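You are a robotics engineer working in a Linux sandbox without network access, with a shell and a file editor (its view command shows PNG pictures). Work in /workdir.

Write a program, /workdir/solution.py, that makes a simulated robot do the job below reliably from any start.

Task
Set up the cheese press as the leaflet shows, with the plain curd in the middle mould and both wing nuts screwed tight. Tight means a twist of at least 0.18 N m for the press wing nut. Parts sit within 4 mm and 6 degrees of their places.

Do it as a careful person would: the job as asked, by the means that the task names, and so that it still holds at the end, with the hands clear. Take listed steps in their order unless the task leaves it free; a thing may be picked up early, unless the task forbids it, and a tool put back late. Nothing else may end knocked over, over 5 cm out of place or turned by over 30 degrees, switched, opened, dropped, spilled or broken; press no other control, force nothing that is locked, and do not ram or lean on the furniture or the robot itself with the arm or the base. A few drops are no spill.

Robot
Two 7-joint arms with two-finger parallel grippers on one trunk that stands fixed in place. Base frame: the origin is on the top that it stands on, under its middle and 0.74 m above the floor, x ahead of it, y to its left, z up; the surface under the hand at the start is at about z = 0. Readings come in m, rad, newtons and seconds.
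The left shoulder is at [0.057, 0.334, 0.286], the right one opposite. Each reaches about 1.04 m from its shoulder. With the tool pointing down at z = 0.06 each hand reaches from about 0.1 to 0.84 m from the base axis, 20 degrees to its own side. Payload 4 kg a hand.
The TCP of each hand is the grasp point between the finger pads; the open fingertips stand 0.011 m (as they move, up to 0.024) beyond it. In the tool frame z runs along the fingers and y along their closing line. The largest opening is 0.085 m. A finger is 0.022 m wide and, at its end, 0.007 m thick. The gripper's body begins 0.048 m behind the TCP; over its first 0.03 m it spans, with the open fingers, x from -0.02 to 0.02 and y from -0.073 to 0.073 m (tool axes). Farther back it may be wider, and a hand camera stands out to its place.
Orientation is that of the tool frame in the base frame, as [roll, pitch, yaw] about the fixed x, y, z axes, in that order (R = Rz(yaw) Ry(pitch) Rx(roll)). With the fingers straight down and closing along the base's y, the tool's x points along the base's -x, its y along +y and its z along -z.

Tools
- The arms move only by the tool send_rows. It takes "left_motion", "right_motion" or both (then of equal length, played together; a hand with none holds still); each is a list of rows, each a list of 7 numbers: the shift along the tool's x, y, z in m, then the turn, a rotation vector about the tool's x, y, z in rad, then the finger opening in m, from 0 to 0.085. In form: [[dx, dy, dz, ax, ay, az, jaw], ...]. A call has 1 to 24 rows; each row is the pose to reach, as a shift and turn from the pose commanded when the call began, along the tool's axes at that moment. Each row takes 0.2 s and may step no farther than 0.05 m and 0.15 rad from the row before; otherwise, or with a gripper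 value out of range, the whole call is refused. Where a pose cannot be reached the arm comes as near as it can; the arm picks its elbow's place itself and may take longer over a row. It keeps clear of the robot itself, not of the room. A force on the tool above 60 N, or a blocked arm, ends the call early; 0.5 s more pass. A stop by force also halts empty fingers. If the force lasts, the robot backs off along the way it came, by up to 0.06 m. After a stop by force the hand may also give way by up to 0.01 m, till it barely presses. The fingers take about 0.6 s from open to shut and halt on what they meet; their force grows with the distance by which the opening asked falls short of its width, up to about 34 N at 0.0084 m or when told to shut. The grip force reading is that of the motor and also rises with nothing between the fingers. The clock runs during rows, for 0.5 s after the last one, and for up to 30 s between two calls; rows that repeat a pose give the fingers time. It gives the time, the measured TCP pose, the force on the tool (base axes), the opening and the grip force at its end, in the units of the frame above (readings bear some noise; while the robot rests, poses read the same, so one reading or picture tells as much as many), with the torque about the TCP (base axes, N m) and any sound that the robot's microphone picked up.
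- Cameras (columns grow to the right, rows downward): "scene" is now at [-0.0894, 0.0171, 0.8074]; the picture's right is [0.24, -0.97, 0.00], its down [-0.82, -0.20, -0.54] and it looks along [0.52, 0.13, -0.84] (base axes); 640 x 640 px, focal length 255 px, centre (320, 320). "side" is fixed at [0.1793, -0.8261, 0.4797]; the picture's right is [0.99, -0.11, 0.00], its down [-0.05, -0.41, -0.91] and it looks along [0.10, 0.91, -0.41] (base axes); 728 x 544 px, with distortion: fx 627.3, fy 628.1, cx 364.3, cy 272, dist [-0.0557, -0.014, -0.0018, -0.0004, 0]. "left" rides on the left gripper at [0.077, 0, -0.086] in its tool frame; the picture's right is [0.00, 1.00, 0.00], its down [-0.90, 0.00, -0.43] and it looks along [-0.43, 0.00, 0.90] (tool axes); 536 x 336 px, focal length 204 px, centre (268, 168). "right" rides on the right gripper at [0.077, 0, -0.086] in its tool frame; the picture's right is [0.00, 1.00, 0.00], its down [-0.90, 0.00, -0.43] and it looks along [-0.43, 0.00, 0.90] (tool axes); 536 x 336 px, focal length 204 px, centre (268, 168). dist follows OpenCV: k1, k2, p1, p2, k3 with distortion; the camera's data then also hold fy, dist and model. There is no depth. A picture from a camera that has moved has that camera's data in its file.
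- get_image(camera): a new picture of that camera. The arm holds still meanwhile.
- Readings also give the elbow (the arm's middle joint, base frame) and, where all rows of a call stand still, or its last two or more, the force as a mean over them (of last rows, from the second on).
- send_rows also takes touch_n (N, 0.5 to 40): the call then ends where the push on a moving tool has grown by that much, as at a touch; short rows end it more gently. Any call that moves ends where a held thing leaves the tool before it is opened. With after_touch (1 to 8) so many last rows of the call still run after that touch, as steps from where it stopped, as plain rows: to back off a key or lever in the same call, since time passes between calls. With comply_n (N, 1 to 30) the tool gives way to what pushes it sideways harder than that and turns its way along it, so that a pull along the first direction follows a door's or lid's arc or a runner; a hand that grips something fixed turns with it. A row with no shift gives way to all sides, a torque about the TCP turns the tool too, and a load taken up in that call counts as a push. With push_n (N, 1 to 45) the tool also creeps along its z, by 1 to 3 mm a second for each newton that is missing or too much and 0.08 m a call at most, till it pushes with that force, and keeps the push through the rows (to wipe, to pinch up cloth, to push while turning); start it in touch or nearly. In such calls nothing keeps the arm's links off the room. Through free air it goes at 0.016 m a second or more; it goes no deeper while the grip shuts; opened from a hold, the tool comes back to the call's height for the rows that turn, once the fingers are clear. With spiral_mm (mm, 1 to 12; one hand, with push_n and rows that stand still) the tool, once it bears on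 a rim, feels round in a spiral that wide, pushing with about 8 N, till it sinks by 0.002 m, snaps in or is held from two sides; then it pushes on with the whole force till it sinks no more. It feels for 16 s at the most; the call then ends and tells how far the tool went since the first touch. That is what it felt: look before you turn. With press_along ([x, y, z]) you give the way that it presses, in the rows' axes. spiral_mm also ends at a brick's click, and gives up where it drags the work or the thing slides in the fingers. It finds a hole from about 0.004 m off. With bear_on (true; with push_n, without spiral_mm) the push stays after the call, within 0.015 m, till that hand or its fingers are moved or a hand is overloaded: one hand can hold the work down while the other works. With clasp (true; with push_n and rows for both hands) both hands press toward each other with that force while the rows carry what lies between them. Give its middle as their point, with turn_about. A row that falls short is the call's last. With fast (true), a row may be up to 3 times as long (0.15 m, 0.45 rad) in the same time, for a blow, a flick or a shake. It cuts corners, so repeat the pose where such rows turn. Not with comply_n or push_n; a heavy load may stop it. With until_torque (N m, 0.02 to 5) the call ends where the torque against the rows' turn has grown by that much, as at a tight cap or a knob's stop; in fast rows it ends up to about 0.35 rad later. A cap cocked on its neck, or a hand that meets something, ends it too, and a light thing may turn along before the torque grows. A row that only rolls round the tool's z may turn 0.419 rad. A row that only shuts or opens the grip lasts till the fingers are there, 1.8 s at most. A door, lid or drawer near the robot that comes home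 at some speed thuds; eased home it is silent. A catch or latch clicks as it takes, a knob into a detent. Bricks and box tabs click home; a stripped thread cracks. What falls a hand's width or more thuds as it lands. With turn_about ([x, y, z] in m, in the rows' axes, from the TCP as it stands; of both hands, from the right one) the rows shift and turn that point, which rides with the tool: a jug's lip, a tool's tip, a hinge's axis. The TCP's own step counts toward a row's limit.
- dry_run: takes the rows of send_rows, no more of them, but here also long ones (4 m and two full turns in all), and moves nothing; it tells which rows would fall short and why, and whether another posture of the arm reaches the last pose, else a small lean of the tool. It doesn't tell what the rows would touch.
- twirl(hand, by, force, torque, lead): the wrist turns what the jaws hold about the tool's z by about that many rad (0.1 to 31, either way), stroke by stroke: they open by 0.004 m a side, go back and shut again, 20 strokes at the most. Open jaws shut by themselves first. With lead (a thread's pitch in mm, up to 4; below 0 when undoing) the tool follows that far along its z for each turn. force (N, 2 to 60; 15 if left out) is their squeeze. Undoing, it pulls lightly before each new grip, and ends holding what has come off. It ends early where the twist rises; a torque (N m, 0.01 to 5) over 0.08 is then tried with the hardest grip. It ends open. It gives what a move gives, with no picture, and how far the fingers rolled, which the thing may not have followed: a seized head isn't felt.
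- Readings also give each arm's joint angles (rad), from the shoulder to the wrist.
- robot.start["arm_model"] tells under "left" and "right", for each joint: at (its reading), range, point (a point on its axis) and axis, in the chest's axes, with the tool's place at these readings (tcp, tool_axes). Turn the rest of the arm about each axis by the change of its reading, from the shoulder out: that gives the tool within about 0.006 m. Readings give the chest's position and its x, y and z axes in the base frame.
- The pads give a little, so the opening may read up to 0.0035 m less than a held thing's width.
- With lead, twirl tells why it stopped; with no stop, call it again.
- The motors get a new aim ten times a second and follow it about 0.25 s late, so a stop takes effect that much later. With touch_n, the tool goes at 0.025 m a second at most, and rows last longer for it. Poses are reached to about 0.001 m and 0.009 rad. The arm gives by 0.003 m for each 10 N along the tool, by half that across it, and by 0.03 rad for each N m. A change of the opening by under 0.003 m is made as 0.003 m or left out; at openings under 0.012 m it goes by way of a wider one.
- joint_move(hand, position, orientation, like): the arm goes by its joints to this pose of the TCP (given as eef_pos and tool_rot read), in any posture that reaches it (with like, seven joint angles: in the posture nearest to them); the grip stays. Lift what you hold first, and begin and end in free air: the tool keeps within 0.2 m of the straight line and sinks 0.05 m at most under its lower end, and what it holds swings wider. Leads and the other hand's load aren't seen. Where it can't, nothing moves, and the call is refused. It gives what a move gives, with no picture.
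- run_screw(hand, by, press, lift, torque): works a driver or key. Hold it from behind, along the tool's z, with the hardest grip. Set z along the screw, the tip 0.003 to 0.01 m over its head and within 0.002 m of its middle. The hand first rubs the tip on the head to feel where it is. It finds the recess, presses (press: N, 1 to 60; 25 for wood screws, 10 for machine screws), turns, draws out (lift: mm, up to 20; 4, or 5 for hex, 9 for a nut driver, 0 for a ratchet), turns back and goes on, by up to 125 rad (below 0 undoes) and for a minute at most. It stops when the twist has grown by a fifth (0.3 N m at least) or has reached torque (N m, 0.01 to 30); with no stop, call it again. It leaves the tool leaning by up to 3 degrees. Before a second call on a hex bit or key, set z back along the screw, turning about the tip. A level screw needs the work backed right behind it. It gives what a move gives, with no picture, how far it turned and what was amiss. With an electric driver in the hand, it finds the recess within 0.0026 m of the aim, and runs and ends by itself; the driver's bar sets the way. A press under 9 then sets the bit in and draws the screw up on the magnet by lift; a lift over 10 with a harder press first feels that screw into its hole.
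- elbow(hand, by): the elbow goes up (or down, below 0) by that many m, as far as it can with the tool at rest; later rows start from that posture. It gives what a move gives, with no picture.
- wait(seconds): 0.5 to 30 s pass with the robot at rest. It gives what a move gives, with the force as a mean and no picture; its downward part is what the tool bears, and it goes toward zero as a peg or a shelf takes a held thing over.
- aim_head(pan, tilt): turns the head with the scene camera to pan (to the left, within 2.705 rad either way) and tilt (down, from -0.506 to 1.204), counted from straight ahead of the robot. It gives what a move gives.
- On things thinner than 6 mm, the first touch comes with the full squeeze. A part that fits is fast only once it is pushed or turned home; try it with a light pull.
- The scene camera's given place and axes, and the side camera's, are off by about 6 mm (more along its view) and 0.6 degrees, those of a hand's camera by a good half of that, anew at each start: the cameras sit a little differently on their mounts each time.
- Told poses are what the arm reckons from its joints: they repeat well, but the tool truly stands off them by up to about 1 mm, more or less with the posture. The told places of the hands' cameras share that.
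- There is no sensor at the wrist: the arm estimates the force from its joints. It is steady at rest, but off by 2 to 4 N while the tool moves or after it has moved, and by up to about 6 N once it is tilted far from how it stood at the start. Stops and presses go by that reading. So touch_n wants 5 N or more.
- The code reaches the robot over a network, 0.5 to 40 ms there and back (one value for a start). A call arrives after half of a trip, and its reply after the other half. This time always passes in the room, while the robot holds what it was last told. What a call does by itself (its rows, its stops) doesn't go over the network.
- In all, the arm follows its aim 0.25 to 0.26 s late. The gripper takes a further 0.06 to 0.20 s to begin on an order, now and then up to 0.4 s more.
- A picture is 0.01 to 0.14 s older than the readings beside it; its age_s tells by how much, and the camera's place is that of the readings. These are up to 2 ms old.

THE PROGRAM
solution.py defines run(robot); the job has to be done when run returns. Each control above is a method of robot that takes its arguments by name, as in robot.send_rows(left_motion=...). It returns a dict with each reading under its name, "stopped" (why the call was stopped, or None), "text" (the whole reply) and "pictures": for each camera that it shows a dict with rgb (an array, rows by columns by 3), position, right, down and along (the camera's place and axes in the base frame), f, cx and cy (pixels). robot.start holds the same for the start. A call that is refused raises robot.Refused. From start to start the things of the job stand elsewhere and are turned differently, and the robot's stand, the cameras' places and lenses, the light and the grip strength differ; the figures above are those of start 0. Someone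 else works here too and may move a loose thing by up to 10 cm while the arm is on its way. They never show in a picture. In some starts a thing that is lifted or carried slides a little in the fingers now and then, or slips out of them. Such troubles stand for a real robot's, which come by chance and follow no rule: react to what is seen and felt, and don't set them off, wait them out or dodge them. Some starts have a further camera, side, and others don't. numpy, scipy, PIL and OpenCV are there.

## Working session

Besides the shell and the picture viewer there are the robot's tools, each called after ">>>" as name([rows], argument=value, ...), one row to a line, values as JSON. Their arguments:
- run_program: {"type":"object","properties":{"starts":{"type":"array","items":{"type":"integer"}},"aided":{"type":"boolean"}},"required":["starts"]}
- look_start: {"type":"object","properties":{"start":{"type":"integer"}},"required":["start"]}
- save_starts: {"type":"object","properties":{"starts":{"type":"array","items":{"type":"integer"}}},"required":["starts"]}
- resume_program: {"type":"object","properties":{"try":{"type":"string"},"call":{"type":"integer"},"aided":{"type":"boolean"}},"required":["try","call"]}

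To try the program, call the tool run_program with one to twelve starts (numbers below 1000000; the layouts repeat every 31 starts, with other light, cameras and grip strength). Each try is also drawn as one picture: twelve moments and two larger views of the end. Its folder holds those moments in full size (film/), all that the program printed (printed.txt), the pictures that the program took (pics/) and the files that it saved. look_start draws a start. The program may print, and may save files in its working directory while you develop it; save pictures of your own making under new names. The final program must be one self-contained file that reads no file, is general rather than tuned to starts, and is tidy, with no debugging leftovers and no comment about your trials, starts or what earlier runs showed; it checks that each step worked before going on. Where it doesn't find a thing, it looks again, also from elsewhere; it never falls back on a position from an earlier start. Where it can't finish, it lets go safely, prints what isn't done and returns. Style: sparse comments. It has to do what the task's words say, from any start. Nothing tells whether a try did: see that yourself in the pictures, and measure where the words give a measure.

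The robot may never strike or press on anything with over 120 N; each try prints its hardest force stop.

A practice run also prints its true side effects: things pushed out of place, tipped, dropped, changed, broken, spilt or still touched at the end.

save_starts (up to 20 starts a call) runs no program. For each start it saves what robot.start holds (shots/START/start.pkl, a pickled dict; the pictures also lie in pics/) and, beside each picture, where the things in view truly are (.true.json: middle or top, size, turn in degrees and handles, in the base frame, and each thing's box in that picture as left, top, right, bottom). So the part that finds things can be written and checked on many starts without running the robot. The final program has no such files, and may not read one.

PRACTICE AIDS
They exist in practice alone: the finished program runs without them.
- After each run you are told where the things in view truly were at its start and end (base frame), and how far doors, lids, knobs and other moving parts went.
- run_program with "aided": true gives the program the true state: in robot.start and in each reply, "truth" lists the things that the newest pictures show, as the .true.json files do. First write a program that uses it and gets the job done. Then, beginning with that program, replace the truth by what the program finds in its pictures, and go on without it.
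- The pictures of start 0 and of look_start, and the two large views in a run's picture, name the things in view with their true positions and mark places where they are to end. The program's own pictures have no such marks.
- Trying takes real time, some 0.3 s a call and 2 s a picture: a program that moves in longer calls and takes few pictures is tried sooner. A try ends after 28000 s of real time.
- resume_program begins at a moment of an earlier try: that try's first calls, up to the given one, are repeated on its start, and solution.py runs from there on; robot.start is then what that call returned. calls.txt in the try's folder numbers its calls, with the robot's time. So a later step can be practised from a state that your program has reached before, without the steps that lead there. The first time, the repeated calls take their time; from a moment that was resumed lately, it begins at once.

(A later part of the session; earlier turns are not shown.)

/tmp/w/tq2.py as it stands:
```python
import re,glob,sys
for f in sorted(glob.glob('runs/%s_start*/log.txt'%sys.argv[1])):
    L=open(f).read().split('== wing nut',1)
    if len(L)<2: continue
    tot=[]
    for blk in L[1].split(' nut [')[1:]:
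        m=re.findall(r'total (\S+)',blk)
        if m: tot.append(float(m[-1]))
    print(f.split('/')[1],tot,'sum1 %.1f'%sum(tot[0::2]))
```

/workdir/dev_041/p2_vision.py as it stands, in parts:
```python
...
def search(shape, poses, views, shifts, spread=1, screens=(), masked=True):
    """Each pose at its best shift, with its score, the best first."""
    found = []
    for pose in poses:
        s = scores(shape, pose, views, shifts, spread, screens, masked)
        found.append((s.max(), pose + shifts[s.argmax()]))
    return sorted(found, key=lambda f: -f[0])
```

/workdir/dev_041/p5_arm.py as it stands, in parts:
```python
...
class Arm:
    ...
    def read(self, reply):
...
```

```bash
cd /workdir; ./lg 3010 "== wing nut" 130 150 | grep -vE "steady|dry|there|in hand|settle"; python /tmp/w/tq2.py 043
```

```text
 814 == wing nut [128.    0.  151.5]
 816   plan right cost 2.7 lean 0 [0.22 0.08 0.03] [0.75 1.86 0.65 0.6 ]
 822   seen wing nut 0.49 moved [-0.83  0.57 -0.05] z 7.9 tilt 0.0
 829   grip 15.6 [0.52 0.17 0.22] F 20.1 jaw 6.0
 840   seat [0.15 0.36 0.35] -0.00 support [0.53 0.52 0.37]
 842   on rod [ 0.    0.11 -1.73] tool tilt 0.2 nut tilt 0.2
 843   turned [ 1.4   0.11 -2.63] [-0.2 -2.7  4. ] -0.761 0.0156
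 845   pulled [0. 0. 0.] [ 0.2 -1.4 -1.7]
 853   nut [0.21 0.01 0.65] z 158.9 yaw 2 judge 0.56
 853 == wing nut [-128.     0.   151.5]
 853   plan left cost 259.1 lean 0 [ 0.25 -0.12  0.03] [ 0.81  1.69  0.73 -1.54]
 854   shift cost 2.6 ('right', array([19.,  0., 11.]), '0', array([ 0.41, -0.25,  0.04]), '0')
 862   seen wing nut 0.45 moved [0.09 0.42 0.24] z 6.0 tilt 0.0
 863   shift cost 2.6 ('right', array([18.,  0., 11.]), '0', array([ 0.41, -0.25,  0.04]), '0')
 871   grip 3.5 [ 0.19  0.27 -0.15] F 16.9 jaw 0.0
 879   set down [ 0.43 -0.25  0.02]
 880   plan right cost 2.6 lean 0 [ 0.43 -0.25  0.03] [ 0.67  2.09  0.53 -0.81]
 886   seen wing nut 0.55 moved [-0.94  0.13 -1.01] z 6.9 tilt 0.0
 893   grip 15.6 [-0.28  0.33  0.67] F 20.5 jaw 6.0
 905   seat [0.25 0.19 0.29] -0.00 support [0.55 0.49 0.26]
 911   on rod [ 0.56  0.11 -2.88] tool tilt 1.0 nut tilt 0.3
 912   turned [-1.24 -0.19 -3.68] [-2.5  0.1  5.8] -0.616 0.0156
 914   pulled [ 0.  -0.1  0. ] [-1.2  0.   1.7]
 922   nut [0.05 0.28 0.55] z 157.7 yaw -3 judge 0.55
 922 == tighten
 929   nut [-0.33 -0.19 -2.01] z 156.5 yaw 0 judge 0.45
 938     stroke False 3.93 total 1.3 w 15.6 [ 0.29  0.19 -1.09] [ 0.8 -0.1 -2.3] q7 -1.44
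 944     stroke False 3.14 total 2.3 w 15.6 [ 0.29  0.09 -0.09] [ 1.  -0.9 -2.4] q7 -1.70
 950     stroke False 3.14 total 3.2 w 15.2 [-0.41  0.29 -1.49] [ 2.   2.9 -2.7] q7 -1.76
 956     stroke False 3.14 total 4.2 w 14.4 [ 0.39  0.09 -0.19] [ 0.1 -0.4  1.6] q7 -1.78
 962     stroke False 3.15 total 5.2 w 14.4 [-0.01  0.39 -0.09] [0.3 0.5 1.1] q7 -1.79
 968     stroke False 3.14 total 6.2 w 14.4 [ 0.29  0.09 -0.59] [ 0.6  1.4 -3.2] q7 -1.81
 974     stroke False 3.15 total 7.3 w 14.4 [ 0.39 -0.11 -0.29] [-0.1 -0.3  1.7] q7 -1.83
 983   nut [ 0.14 -0.11 -0.62] z 156.8 yaw 0 judge 0.44
 992     stroke False 3.86 total 1.2 w 15.6 [ 0.52 -0.39 -0.89] [ 3.7 -0.5  0.5] q7 -1.66
 998     stroke False 3.15 total 2.2 w 15.6 [0.42 0.01 0.01] [ 4.6 -2.1  0.4] q7 -1.71
1004     stroke False 3.14 total 3.2 w 14.4 [-0.68  0.61 -0.49] [ 1.1  1.1 -3.2] q7 -1.80
1010     stroke False 3.14 total 4.2 w 14.4 [ 0.52 -0.09  0.51] [ 2.3  0.1 -0.5] q7 -1.81
1016     stroke False 3.14 total 5.2 w 14.4 [ 0.32 -0.19 -0.09] [ 2.   0.2 -2.9] q7 -1.84
1022     stroke False 3.14 total 6.2 w 14.4 [ 0.22 -0.09 -0.19] [-0.1 -1.  -0.7] q7 -1.87
1028     stroke False 3.14 total 7.2 w 14.4 [ 0.32 -0.09 -0.19] [-0.4  0.3  0. ] q7 -1.90
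1034     stroke False 3.15 total 8.2 w 14.4 [ 0.12  0.01 -0.49] [ 2.   0.  -2.1] q7 -1.93
1040     stroke False 3.14 total 9.2 w 14.4 [ 0.12 -0.39 -0.39] [-0.4  0.2 -1.9] q7 -1.93
1046     stroke False 3.13 total 10.2 w 14.4 [ 0.52  0.01 -0.49] [-0.1 -0.3 -0.6] q7 -1.92
1052     stroke False 3.15 total 11.2 w 14.4 [-0.08  0.11 -0.49] [ 1.6  1.  -2.9] q7 -1.92
1057       roll True 0.18 twist 0.00
1058       roll True 0.46 twist 0.00
1062       roll True 0.03 twist 0.27
1066       roll True 0.02 twist 0.41
1067       roll False 0.05 twist 0.00
1068       roll True 0.14 twist 0.00
1072       roll True 0.01 twist 0.59
1076       roll True 0.00 twist 0.59
1080       roll True -0.01 twist 0.59
1084       roll True -0.01 twist 0.59
1084     stroke True 0.86 total 11.5 w 21.8 [-1.98  2.01 -0.49] [ 2.5 -2.3  0.4] q7 -0.03
1092   nut [-0.02  0.01 -0.06] z 152.0 yaw 23 judge 0.45
1101     stroke False 3.53 total 1.1 w 14.4 [ 0.2   0.08 -0.19] [ 0.   0.1 -0.5] q7 -1.88
1107     stroke False 3.15 total 2.1 w 14.4 [-0.1   0.28 -0.29] [ 0.2 -0.2 -0.9] q7 -1.90
1113     stroke False 3.14 total 3.1 w 14.4 [-0.2   0.28 -0.29] [-0.4  0.1 -3.4] q7 -1.91
1118       roll True 1.46 twist 0.00
1122       roll True 0.01 twist 0.45
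1126       roll True 0.03 twist 0.45
1127       roll False 0.05 twist 0.00
1128       roll True 0.12 twist 0.00
1132       roll True 0.01 twist 0.59
1136       roll True 0.00 twist 0.59
1140       roll True -0.01 twist 0.65
1144       roll True -0.01 twist 0.65
1144     stroke True 1.66 total 3.7 w 21.8 [-0.6   2.68 -0.29] [ 1.1 -0.8 -1.1] q7 -0.55
1152   nut [-0.54 -1.3  -1.13] z 147.3 yaw 39 judge 0.44
1160       roll True 0.46 twist 0.00
1164       roll True 0.02 twist 0.53
1168       roll True 0.02 twist 0.53
1172       roll True 0.03 twist 0.54
1173       roll False 0.05 twist 0.00
1174       roll True 0.15 twist 0.00
1178       roll True -0.00 twist 0.42
1179       roll False 0.05 twist 0.00
1180    stop stopped in row 10 (right hand): the held thing left the tool; the commanded pose is now the measured one [ 8.   1.  -3.1] [ 0.01  0.1  -0
1180   TROUBLE stopped in row 10 (right hand): the held thing left the tool; the commanded pose is now the measured one [(0.085, 0.2), (0.0031, 0.0)]
1191   nut [-1.38 -1.71 -2.24] z 145.6 yaw -56 judge 0.06
1199    stop stopped in row 10 (right hand): the held thing left the tool; the commanded pose is now the measured one [ 7.2 -1.3 -3.4] [ 0.27 -0.09  0
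1199   TROUBLE stopped in row 10 (right hand): the held thing left the tool; the commanded pose is now the measured one [(0.085, 0.2), (0.0043, 0.1)]
1210   nut [-0.5  -0.91 -2.15] z 144.6 yaw -0 judge 0.02
1218    stop stopped in row 10 (right hand): the held thing left the tool; the commanded pose is now the measured one [ 6.   0.7 -3.2] [-0.11 -0.13 -0
1218   TROUBLE stopped in row 10 (right hand): the held thing left the tool; the commanded pose is now the measured one [(0.085, 0.2), (0.0047, 0.0)]
1229   nut [-0.72  1.24 -2.57] z 143.1 yaw -2 judge 0.02
1237    stop stopped in row 9 (right hand): the held thing left the tool; the commanded pose is now the measured one [ 1.4  0.3 -0.2] [0.08 0.02 0.07]
1237   TROUBLE stopped in row 9 (right hand): the held thing left the tool; the commanded pose is now the measured one [(0.085, 0.2), (0.0039, 0.1)]
043_start2045 [6.2, 11.7, 4.5, 0.2, 0.2] sum1 10.9
043_start2070 [] sum1 0.0
043_start3008 [9.4, 11.0, 1.7, 0.2, 0.2] sum1 11.3
043_start3010 [7.3, 11.5, 3.7] sum1 11.0
043_start3013 [8.2, 11.1, 2.6, 0.2, 0.2] sum1 11.0
043_start3015 [8.2, 11.2, 2.5, 0.1, 0.1] sum1 10.8
043_start3017 [9.2, 10.9, 1.6, 0.1, 0.2] sum1 11.0
043_start3018 [8.2, 11.1, 2.5, 0.2, 0.2] sum1 10.9
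043_start3019 [8.3, 11.2, 2.5, 0.2, 0.2] sum1 11.0
043_start3022 [7.2, 11.4, 3.5, 0.2, 0.2] sum1 10.9
```

```bash
cd /workdir; cat > /tmp/w/tq3.py <<'EOF'
import glob,re,sys
for f in sorted(glob.glob('/workdir/runs/%s_start*/log.txt'%sys.argv[1])):
    t=open(f).read()
    if '== tighten' not in t: continue
    F=re.findall(r'grip 1[45]\.\d.*F (\S+)',t); out=[];cur=''
    for l in t[t.index('== tighten'):].split('\n'):
        m=re.search(r'roll (\w+) (\S+) twist (\S+)',l)
        if m: cur+=' %s%s%s'%('' if m.group(1)=='True' else '~',m.group(2).replace('0.','.'),'' if m.group(3)=='0.00' else '/'+m.group(3).replace('0.','.'))
        m=re.search(r'stroke (\w+) \S+ total (\S+) w (\S+)',l)
        if m and cur: out.append('  [%s %s w%s]%s'%(m.group(1)[0],m.group(2),m.group(3),cur)); cur=''
    print(f.split('/')[-2],'F',F[-1:]); print('\n'.join(o[:150] for o in out[:6]))
EOF
python /tmp/w/tq3.py 043; python /tmp/w/tq3.py 041 | head -42
```

```text
043_start2045 F ['25.3']
  [T 11.7 w15.2] .89 .34 .03/.40 .01/.42 .00/.42 .01/.42
  [T 4.5 w15.2] 1.42 .01/.17 .01/.24 .01/.37 .01/.44
  [T 0.2 w15.2] .46 .02/.53 .01/.55 .00/.55 -.00/.58
  [T 0.2 w15.2] .45 .02/.45 .00/.45 .00/.45 .00/.45
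043_start3008 F ['18.6']
  [F 5.3 w15.5] 1.88
  [F 6.3 w15.5] .58
  [T 11.0 w15.5] 2.16 .02/.31 .01/.37 .01/.37 .01/.42
  [T 1.7 w15.5] 1.86 .01/.28 .01/.28 .01/.30 .01/.39
  [T 0.2 w15.5] .47 .03/.67 .01/.67 .00/.67 .00/.67
  [T 0.2 w16.8] .47 .03/.52 .01/.52 .02/.55 .02/.55
043_start3010 F ['20.5']
  [T 11.5 w21.8] .18 .46 .03/.27 .02/.41 ~.05 .14 .01/.59 .00/.59 -.01/.59 -.01/.59
  [T 3.7 w21.8] 1.46 .01/.45 .03/.45 ~.05 .12 .01/.59 .00/.59 -.01/.65 -.01/.65
043_start3013 F ['24.0']
  [T 11.1 w15.6] 2.77 .04 .01/.56 .01/.56 -.00/.56 .01/.70
  [T 2.6 w15.2] 1.45 .01/.05 .02/.07 .01/.12 .00/.26 .00/.26 .01/.37
  [T 0.2 w15.2] .45 .01/.45 .02/.45 .00/.45 .01/.45
  [T 0.2 w15.2] .45 .03/.51 .01/.51 .00/.53 .01/.53
043_start3015 F ['40.2']
  [F 7.2 w15.6] .37
  [F 11.2 w14.8] 3.11
  [T 11.2 w14.8] .01/.01 .00/.01 .01/.09 .00/.09 .00/.12 .01/.12 .00/.12 .00/.12 .00/.12
  [T 2.5 w14.8] 1.44 .01/.21 .00/.21 .01/.23 .00/.23 -.00/.23 .00/.23 .01/.23 .00/.23 -.00/.23
  [T 0.1 w14.8] .43 .02 .01/.22 .00/.22 .00/.22 .00/.22 .01/.22 .00/.22 .01/.22 -.00/.22
  [T 0.1 w14.8] .44 .01/.17 .00/.17 .00/.17 .00/.34
043_start3017 F ['35.2']
  [T 10.9 w14.8] .59 1.21 .35 .01/.19 .01/.25 .00/.25 .00/.25 .00/.25 .00/.25 .00/.25 .00/.25 .00/.25
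  [T 1.6 w14.8] 1.96 .00/.14 .00/.14 .00/.14 .00/.14 .00/.20 .00/.21 .00/.21 .00/.21 .00/.21
  [T 0.1 w14.8] .44 .00/.21 .00/.21 .00/.21 .01/.21 .00/.21 .00/.21 .00/.21 .01/.28 .00/.28
  [T 0.2 w14.8] .45 .00/.08 .00/.08 .00/.08 .00/.08 .00/.08 .01/.08 -.00/.08 .00/.09 .01/.12
043_start3018 F ['21.5']
  [F 1.2 w15.7] 1.62
  [F 6.2 w15.7] .76 1.88 .46 ~.04
  [F 8.2 w15.7] 2.46
  [F 9.2 w15.7] 1.42
  [T 11.1 w15.0] 2.71 .01/.22 .01/.22 .01/.24 .01/.30 .00/.30 .01/.30 .00/.30 -.00/.30 .01/.32
  [T 2.5 w15.0] 1.44 .01/.17 .02/.21 .01/.33 .01/.33
043_start3019 F ['17.3']
  [T 11.2 w16.0] 2.90 .02/.33 .02/.33 .01/.38 .01/.48
  [T 2.5 w16.8] 1.39 .01/.34 .02/.34 .01/.34 .01/.34
  [T 0.2 w16.8] .50 .02/.42 .02/.54 .02/.54 .01/.54
  [T 0.2 w16.0] .48 .02/.37 .00/.40 -.00/.47 .01/.55
043_start3022 F ['28.8']
  [T 11.4 w15.1] .51 .00/.51 .01/.51 .01/.51 .01/.51
  [F 2.0 w14.5] .40
  [T 3.5 w15.1] 1.51 .03/.47 .00/.47 .00/.47 .01/.47
  [T 0.2 w15.1] .45 .03/.42 .01/.63 -.00/.63 .00/.63
  [T 0.2 w15.1] .43 .04 .01/.54 .01/.54 -.00/.54 .00/.54
041_start2028 F ['21.9']
  [F 1.2 w15.6] 1.03
  [F 10.2 w14.3] 2.69
  [F 11.2 w14.3] .30
  [T 11.7 w15.6] 1.38 .02/.44 .01/.51 .01/.61 .00/.61
  [T 1.6 w15.6] 1.45 .02/.27 .01/.29 .01/.29 .01/.51
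  [T 0.2 w15.6] .46 .03/.47 .01/.47 .00/.53 .00/.53
041_start2039 F ['34.7']
  [T 11.2 w14.9] 2.30 .38 -.00/.26 .01/.26 -.00/.26 .00/.26 -.00/.26 .00/.26 .00/.26 .00/.26 .00/.26
  [T 2.5 w14.9] 1.57 .01/.32 .01/.32 -.00/.32 .00/.32
  [T 0.2 w14.9] .47 .01/.23 .00/.27 .00/.36 .01/.39
  [T 0.1 w14.9] .44 .01/.15 .00/.19 .00/.19 .00/.19 .00/.24 -.00/.24 .00/.24 .00/.24 .00/.28
041_start2042 F ['35.2']
  [T 11.5 w15.1] .77 .03/.32 .01/.38 -.00/.47 .00/.47
  [T 3.5 w14.9] 1.44 -.00/.17 .01/.17 .00/.17 .00/.17 .00/.17 .01/.17 .01/.17 .00/.17 .00/.17
  [T 0.2 w14.9] .48 .03/.22 .01/.22 .01/.22 .00/.22 .00/.27 .00/.27 .00/.33
  [T 0.1 w14.9] .42 .02/.29 .01/.29 .00/.29 -.00/.34
041_start2044 F ['17.9']
  [F 3.2 w15.5] 2.21
  [F 8.2 w14.4] 1.95
  [F 11.2 w14.4] 1.78
  [T 11.5 w17.6] .69 .03/.34 .02/.46 .02/.46 .03/.49
  [T 3.7 w18.4] 1.58 .03/.39 .03/.44 .02/.44 .03/.44
  [T 0.2 w17.6] .47 .03/.41 .03/.53 .02/.59 .01/.59
041_start2046 F ['29.5']
  [F 1.2 w15.5] 3.73
  [F 2.2 w15.5] .25
  [T 11.1 w14.8] 2.85 .01/.15 -.00/.21 .00/.21 .00/.25 .00/.25 .00/.25 .00/.25 -.00/.25 .00/.25
  [F 2.0 w15.5] 1.35
  [T 2.5 w14.8] 1.40 .01/.08 .02/.21 .01/.21 .00/.21 .00/.21 .00/.21 .00/.21 .00/.21 .00/.21
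  [T 0.2 w14.8] .45 .02/.58 .01/.58 .00/.58 .00/.58
041_start2050 F ['16.6']
  [T 11.8 w15.5] 1.39 .01/.26 .01/.32 .01/.32 .01/.35
  [T 4.7 w21.5] 1.47 .01/.32 .01/.42 .01/.53 ~.05 .16 -.01/.50 -.00/.50 -.01/.50 -.00/.50
  [T 0.2 w19.5] .52 .04 .07 .04 .01/.39 .02/.42 .00/.42 .00/.42
  [T 0.2 w21.5] .47 .03/.40 ~.05 .15 -.00/.50 -.01/.50 -.00/.50 -.01/.50
041_start2051 F ['35.2']
  [F 5.2 w15.6] .43
  [F 8.2 w14.4] 2.62
  [T 11.2 w14.9] 2.38 .55 .01/.29 .00/.37 .01/.37 .00/.37
  [T 2.6 w14.9] 1.26 .17 .03/.16 .01/.16 .01/.35 .00/.35
  [T 0.1 w14.9] .45 .01/.23 .00/.23 .00/.24 .00/.24 .00/.24 .00/.32
```

```bash
cd /workdir; ./lg 3024 "^ *25[0-9] " 40 170 | grep -vE "steady|dry|there|in hand|settle" | head -24; sed -n '333,346p' runs/043_start3024/calls.txt | cut -c1-170; ls runs/043_start3024/film | head -14 | tr '\n' ' '
```

```text
 251   grip 50.3 [-0.49  0.13 -0.03] F 19.2 jaw 47.0
 254    stop stopped in row 6 (right hand): the held thing left the tool; the commanded pose is now the measured one [ 1.2 -0.7 -1. ] [ 0.31  0.19 -0.13]
 254   TROUBLE stopped in row 6 (right hand): the held thing left the tool; the commanded pose is now the measured one [(0.0851, 0.0), (0.046, 0.0)]
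 271   foot 0.75 0.74 [-0.34 -1.   -0.  ] 0.02
 271   retraced [('mould', array([355.85, -25.84,  26.62]), 86, 0, np.float64(0.45))]
 271   mould [ 1.25 -1.25  0.  ] 0.90 0.90
 271   shift cost inf None
 281   seen mould 0.26 moved [ 2.96 -6.14  3.05] z 29.3 tilt 88.9
 282   shift cost 58.8 ('right', array([-1., -4.,  0.]), '0', array([ 0.45, -0.12,  0.04]), '55')
 282   push right cost 174.4 [393.37 -66.48  57.91] [372.16 -45.26  57.91]
 283   plan right cost 2.2 lean 15 [ 0.5  -0.36  0.05] [0.73 1.9  0.55 1.45]
 291   seen mould 0.67 moved [-0.6   4.08  1.5 ] z 4.9 tilt 12.0
 298   grip 52.1 [-0.56 -0.41  0.34] F 18.6 jaw 47.0
 310   coarse [-0.7 -1.4  0. ] 1.00
 310   seat [-0.38 -1.03 -0.09] -0.00 support [0.7  0.68 0.69]
 313   enter False [ 0.55  0.1  -0.05] depth 4.0 release 0.0 [ 0.1 -2.1  0. ]
 313   down [ 0.55  0.1  -0.05] [ 0.1 -2.1  0. ]
 321   placed [ 0.46  0.06 -0.05] yaw 0.00 tilt 0.2 judge 0.69
 321 == mould [-66.   0.  12.]
 322   shift cost 58.8 ('right', array([-1., -4.,  0.]), '0', array([ 0.45, -0.12,  0.04]), '55')
 332   seen mould 0.25 moved [16.81  9.3   3.85] z 33.1 tilt 89.6
 344    stop stopped in row 4 (right hand): the force on the tool passed its limit at 78 N (the readings are from after the stop); the commanded pose is now the me [-1.7 
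 344   TROUBLE stopped in row 4 (right hand): the force on the tool passed its limit at 78 N (the readings are from after the stop); the commanded pose is now the measure
 356    stop stopped in row 4 (right hand): the force on the tool passed its limit at 60 N (the readings are from after the stop); the commanded pose is now the me [-0.4 
333 464.1 s wait
334 465.1 s wait
335 466.1 s wait
336 467.2 s wait
337 467.9 s send_rows
338 469.5 s send_rows
339 470.3 s send_rows
340 471.3 s wait
341 471.4 s get_image
342 472.8 s send_rows
343 474.1 s send_rows
344 475.5 s send_rows
345 476.5 s wait
346 477.5 s wait
00_0s.png 01_31s.png 02_55s.png 03_114s.png 04_149s.png 05_198s.png 06_248s.png 07_309s.png 08_386s.png 09_528s.png 10_651s.png 11_795s.png 
```

```bash
cd /workdir; ./lg 3009 "== chilli" 22 150 | grep -vE "steady|dry|settle"; ./lg 2070 "== washer .-128" 40 150 | grep -vE "steady|dry|settle" | tail -32 | head -24; ./tr 043 2045 | grep -v dry
```

```text
 284 == chilli curd [0. 0. 4.]
 285   plan right cost 2.1 lean 0 [ 0.41 -0.3   0.04] [0.63 2.15 0.51 1.37]
 291   seen chilli curd 0.90 moved [-0.15 -0.15  1.74] z 8.1 tilt 0.2
 291   there 0.80 support 0.84
 296   there 0.76 support 0.81
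 303   grip 39.5 [ 0.45 -0.14  0.71] F 1.3 jaw 39.0
 306    stop stopped in row 7 (right hand): the held thing left the tool; the commanded pose is now the measured one [-0.7  0.   1.7] [ 0.04 -0.31  0.
 306   TROUBLE stopped in row 7 (right hand): the held thing left the tool; the commanded pose is now the measured one [(0.0851, 0.0), (0.0389, 0.0)]
 327   foot 0.80 0.79 [-0.14 -0.75 -0.  ] -0.17
 327 Traceback (most recent call last):
  File "solution.py", line 2008, in run
    _run(_Spy(robot))
    ~~~~^^^^^^^^^^^^^
  File "solution.py", line 1944, in run
    job.assemble()
    ~~~~~~~~~~~~^^
  File "solution.py", line 1920, in assemble
    thing = self.insist(lambda: self.try_seat(seat), f'the {kind.name} and the parts after it are not in place')
  File "solution.py", line 1831, in insist
 751   grip 24.0 [ 0.3  -0.11 -0.13] F 41.9 jaw 15.0
 756   in hand 0.78 0.79 [ 0.53  0.    0.09 -0.87] [ 0.29  0.    0.9  -2.37] w 24.0
 759   in hand 0.81 0.80 [ 0.58  0.    0.1  -1.1 ] [ 0.26 -0.02  1.05 -2.24] w 24.0
 762   in hand 0.73 0.68 [ 0.59  0.    0.11 -1.47] [ -2.6   -0.01   6.91 -12.  ] w 24.0
 762   seat [ 0.27 -0.66  0.16] -0.00 support [0.47 0.52 0.31]
 764   enter False [ 0.28 -0.03  4.39] depth 13.0 release 2.5 [ 1.2 -1.2 -0.2]
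 765   down [ 0.08 -0.23  2.49] [ 0.6 -2.2  0.7]
 773   placed [-0.16 -0.45  1.26] yaw -0.00 tilt 0.4 judge 0.74
 773 == wing nut [128.    0.  151.5]
 774   plan left cost 1.8 lean 0 [ 0.25 -0.02  0.03] [ 0.7   2.01  0.56 -1.61]
 780   seen wing nut 0.47 moved [ 0.1  -0.35  1.55] z 8.2 tilt 0.0
 780   there 0.47 support 0.47
 785   there 0.40 support 0.42
 787   grip 15.6 [ 0.11 -0.7   0.11] F 34.2 jaw 6.0
 792   in hand 0.43 0.42 [-0.19 -0.03 -0.13  0.41] [-1.3  -0.05  1.34  3.79] w 15.6
 795   in hand 0.37 0.37 [ 0.28 -0.06 -0.18 -2.31] [-1.65 -0.06  1.29  1.79] w 15.6
 798   in hand 0.45 0.48 [ 0.45 -0.06 -0.23 -3.6 ] [-2.46 -0.05  1.4   7.25] w 15.6
 798   seat [ 0.44 -0.42  0.07] 0.00 support [0.66 0.5  0.29]
 801   on rod [-0.12  0.02 -1.58] tool tilt 3.5 nut tilt 0.2
 802   turned [-0.42  2.52 -2.38] [-1.2 -0.7  3.9] 0.935 0.0156
 804   pulled [0. 0. 0.] [-0.2 -1.  -1.7]
 812   nut [-0.24  1.35 -1.97] z 156.2 yaw -2 judge 0.41
 812 == wing nut [-128.     0.   151.5]
 812   shift cost inf None
--- 2045
  66   TROUBLE the whey pan has slid in the fingers 
 141   TROUBLE row 6 (left hand): the held thing left the tool
 182   TROUBLE the draining plate lies otherwise than it seemed 
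 206   TROUBLE the fingers missed the draining plate 
 248   TROUBLE the draining plate lies otherwise than it seemed 
 283   TROUBLE the fingers missed the draining plate 
 893   TROUBLE row 5 (right hand): the held thing left the tool
 923   TROUBLE the spring lies otherwise than it seemed 
 961   TROUBLE the spring lies otherwise than it seemed 
1038   TROUBLE no spring is in sight 
1135   TROUBLE no spring is in sight 
1138    short [ 7.79 -1.21 11.88] [-1.03 -2.59  0.49] [0.34 0.15 0.13] [-0.14  0.46 -0.93  2.11  0.55  0.78  0.61]
1141    short [ -8.11   1.22 -13.58] [ 1.06  2.35 -0.37] [0.38 0.1  0.13] [ 0.05  0.64 -0.84  1.92  0.58  0.9   0.56]
1230   TROUBLE the spring lies otherwise than it seemed 
```

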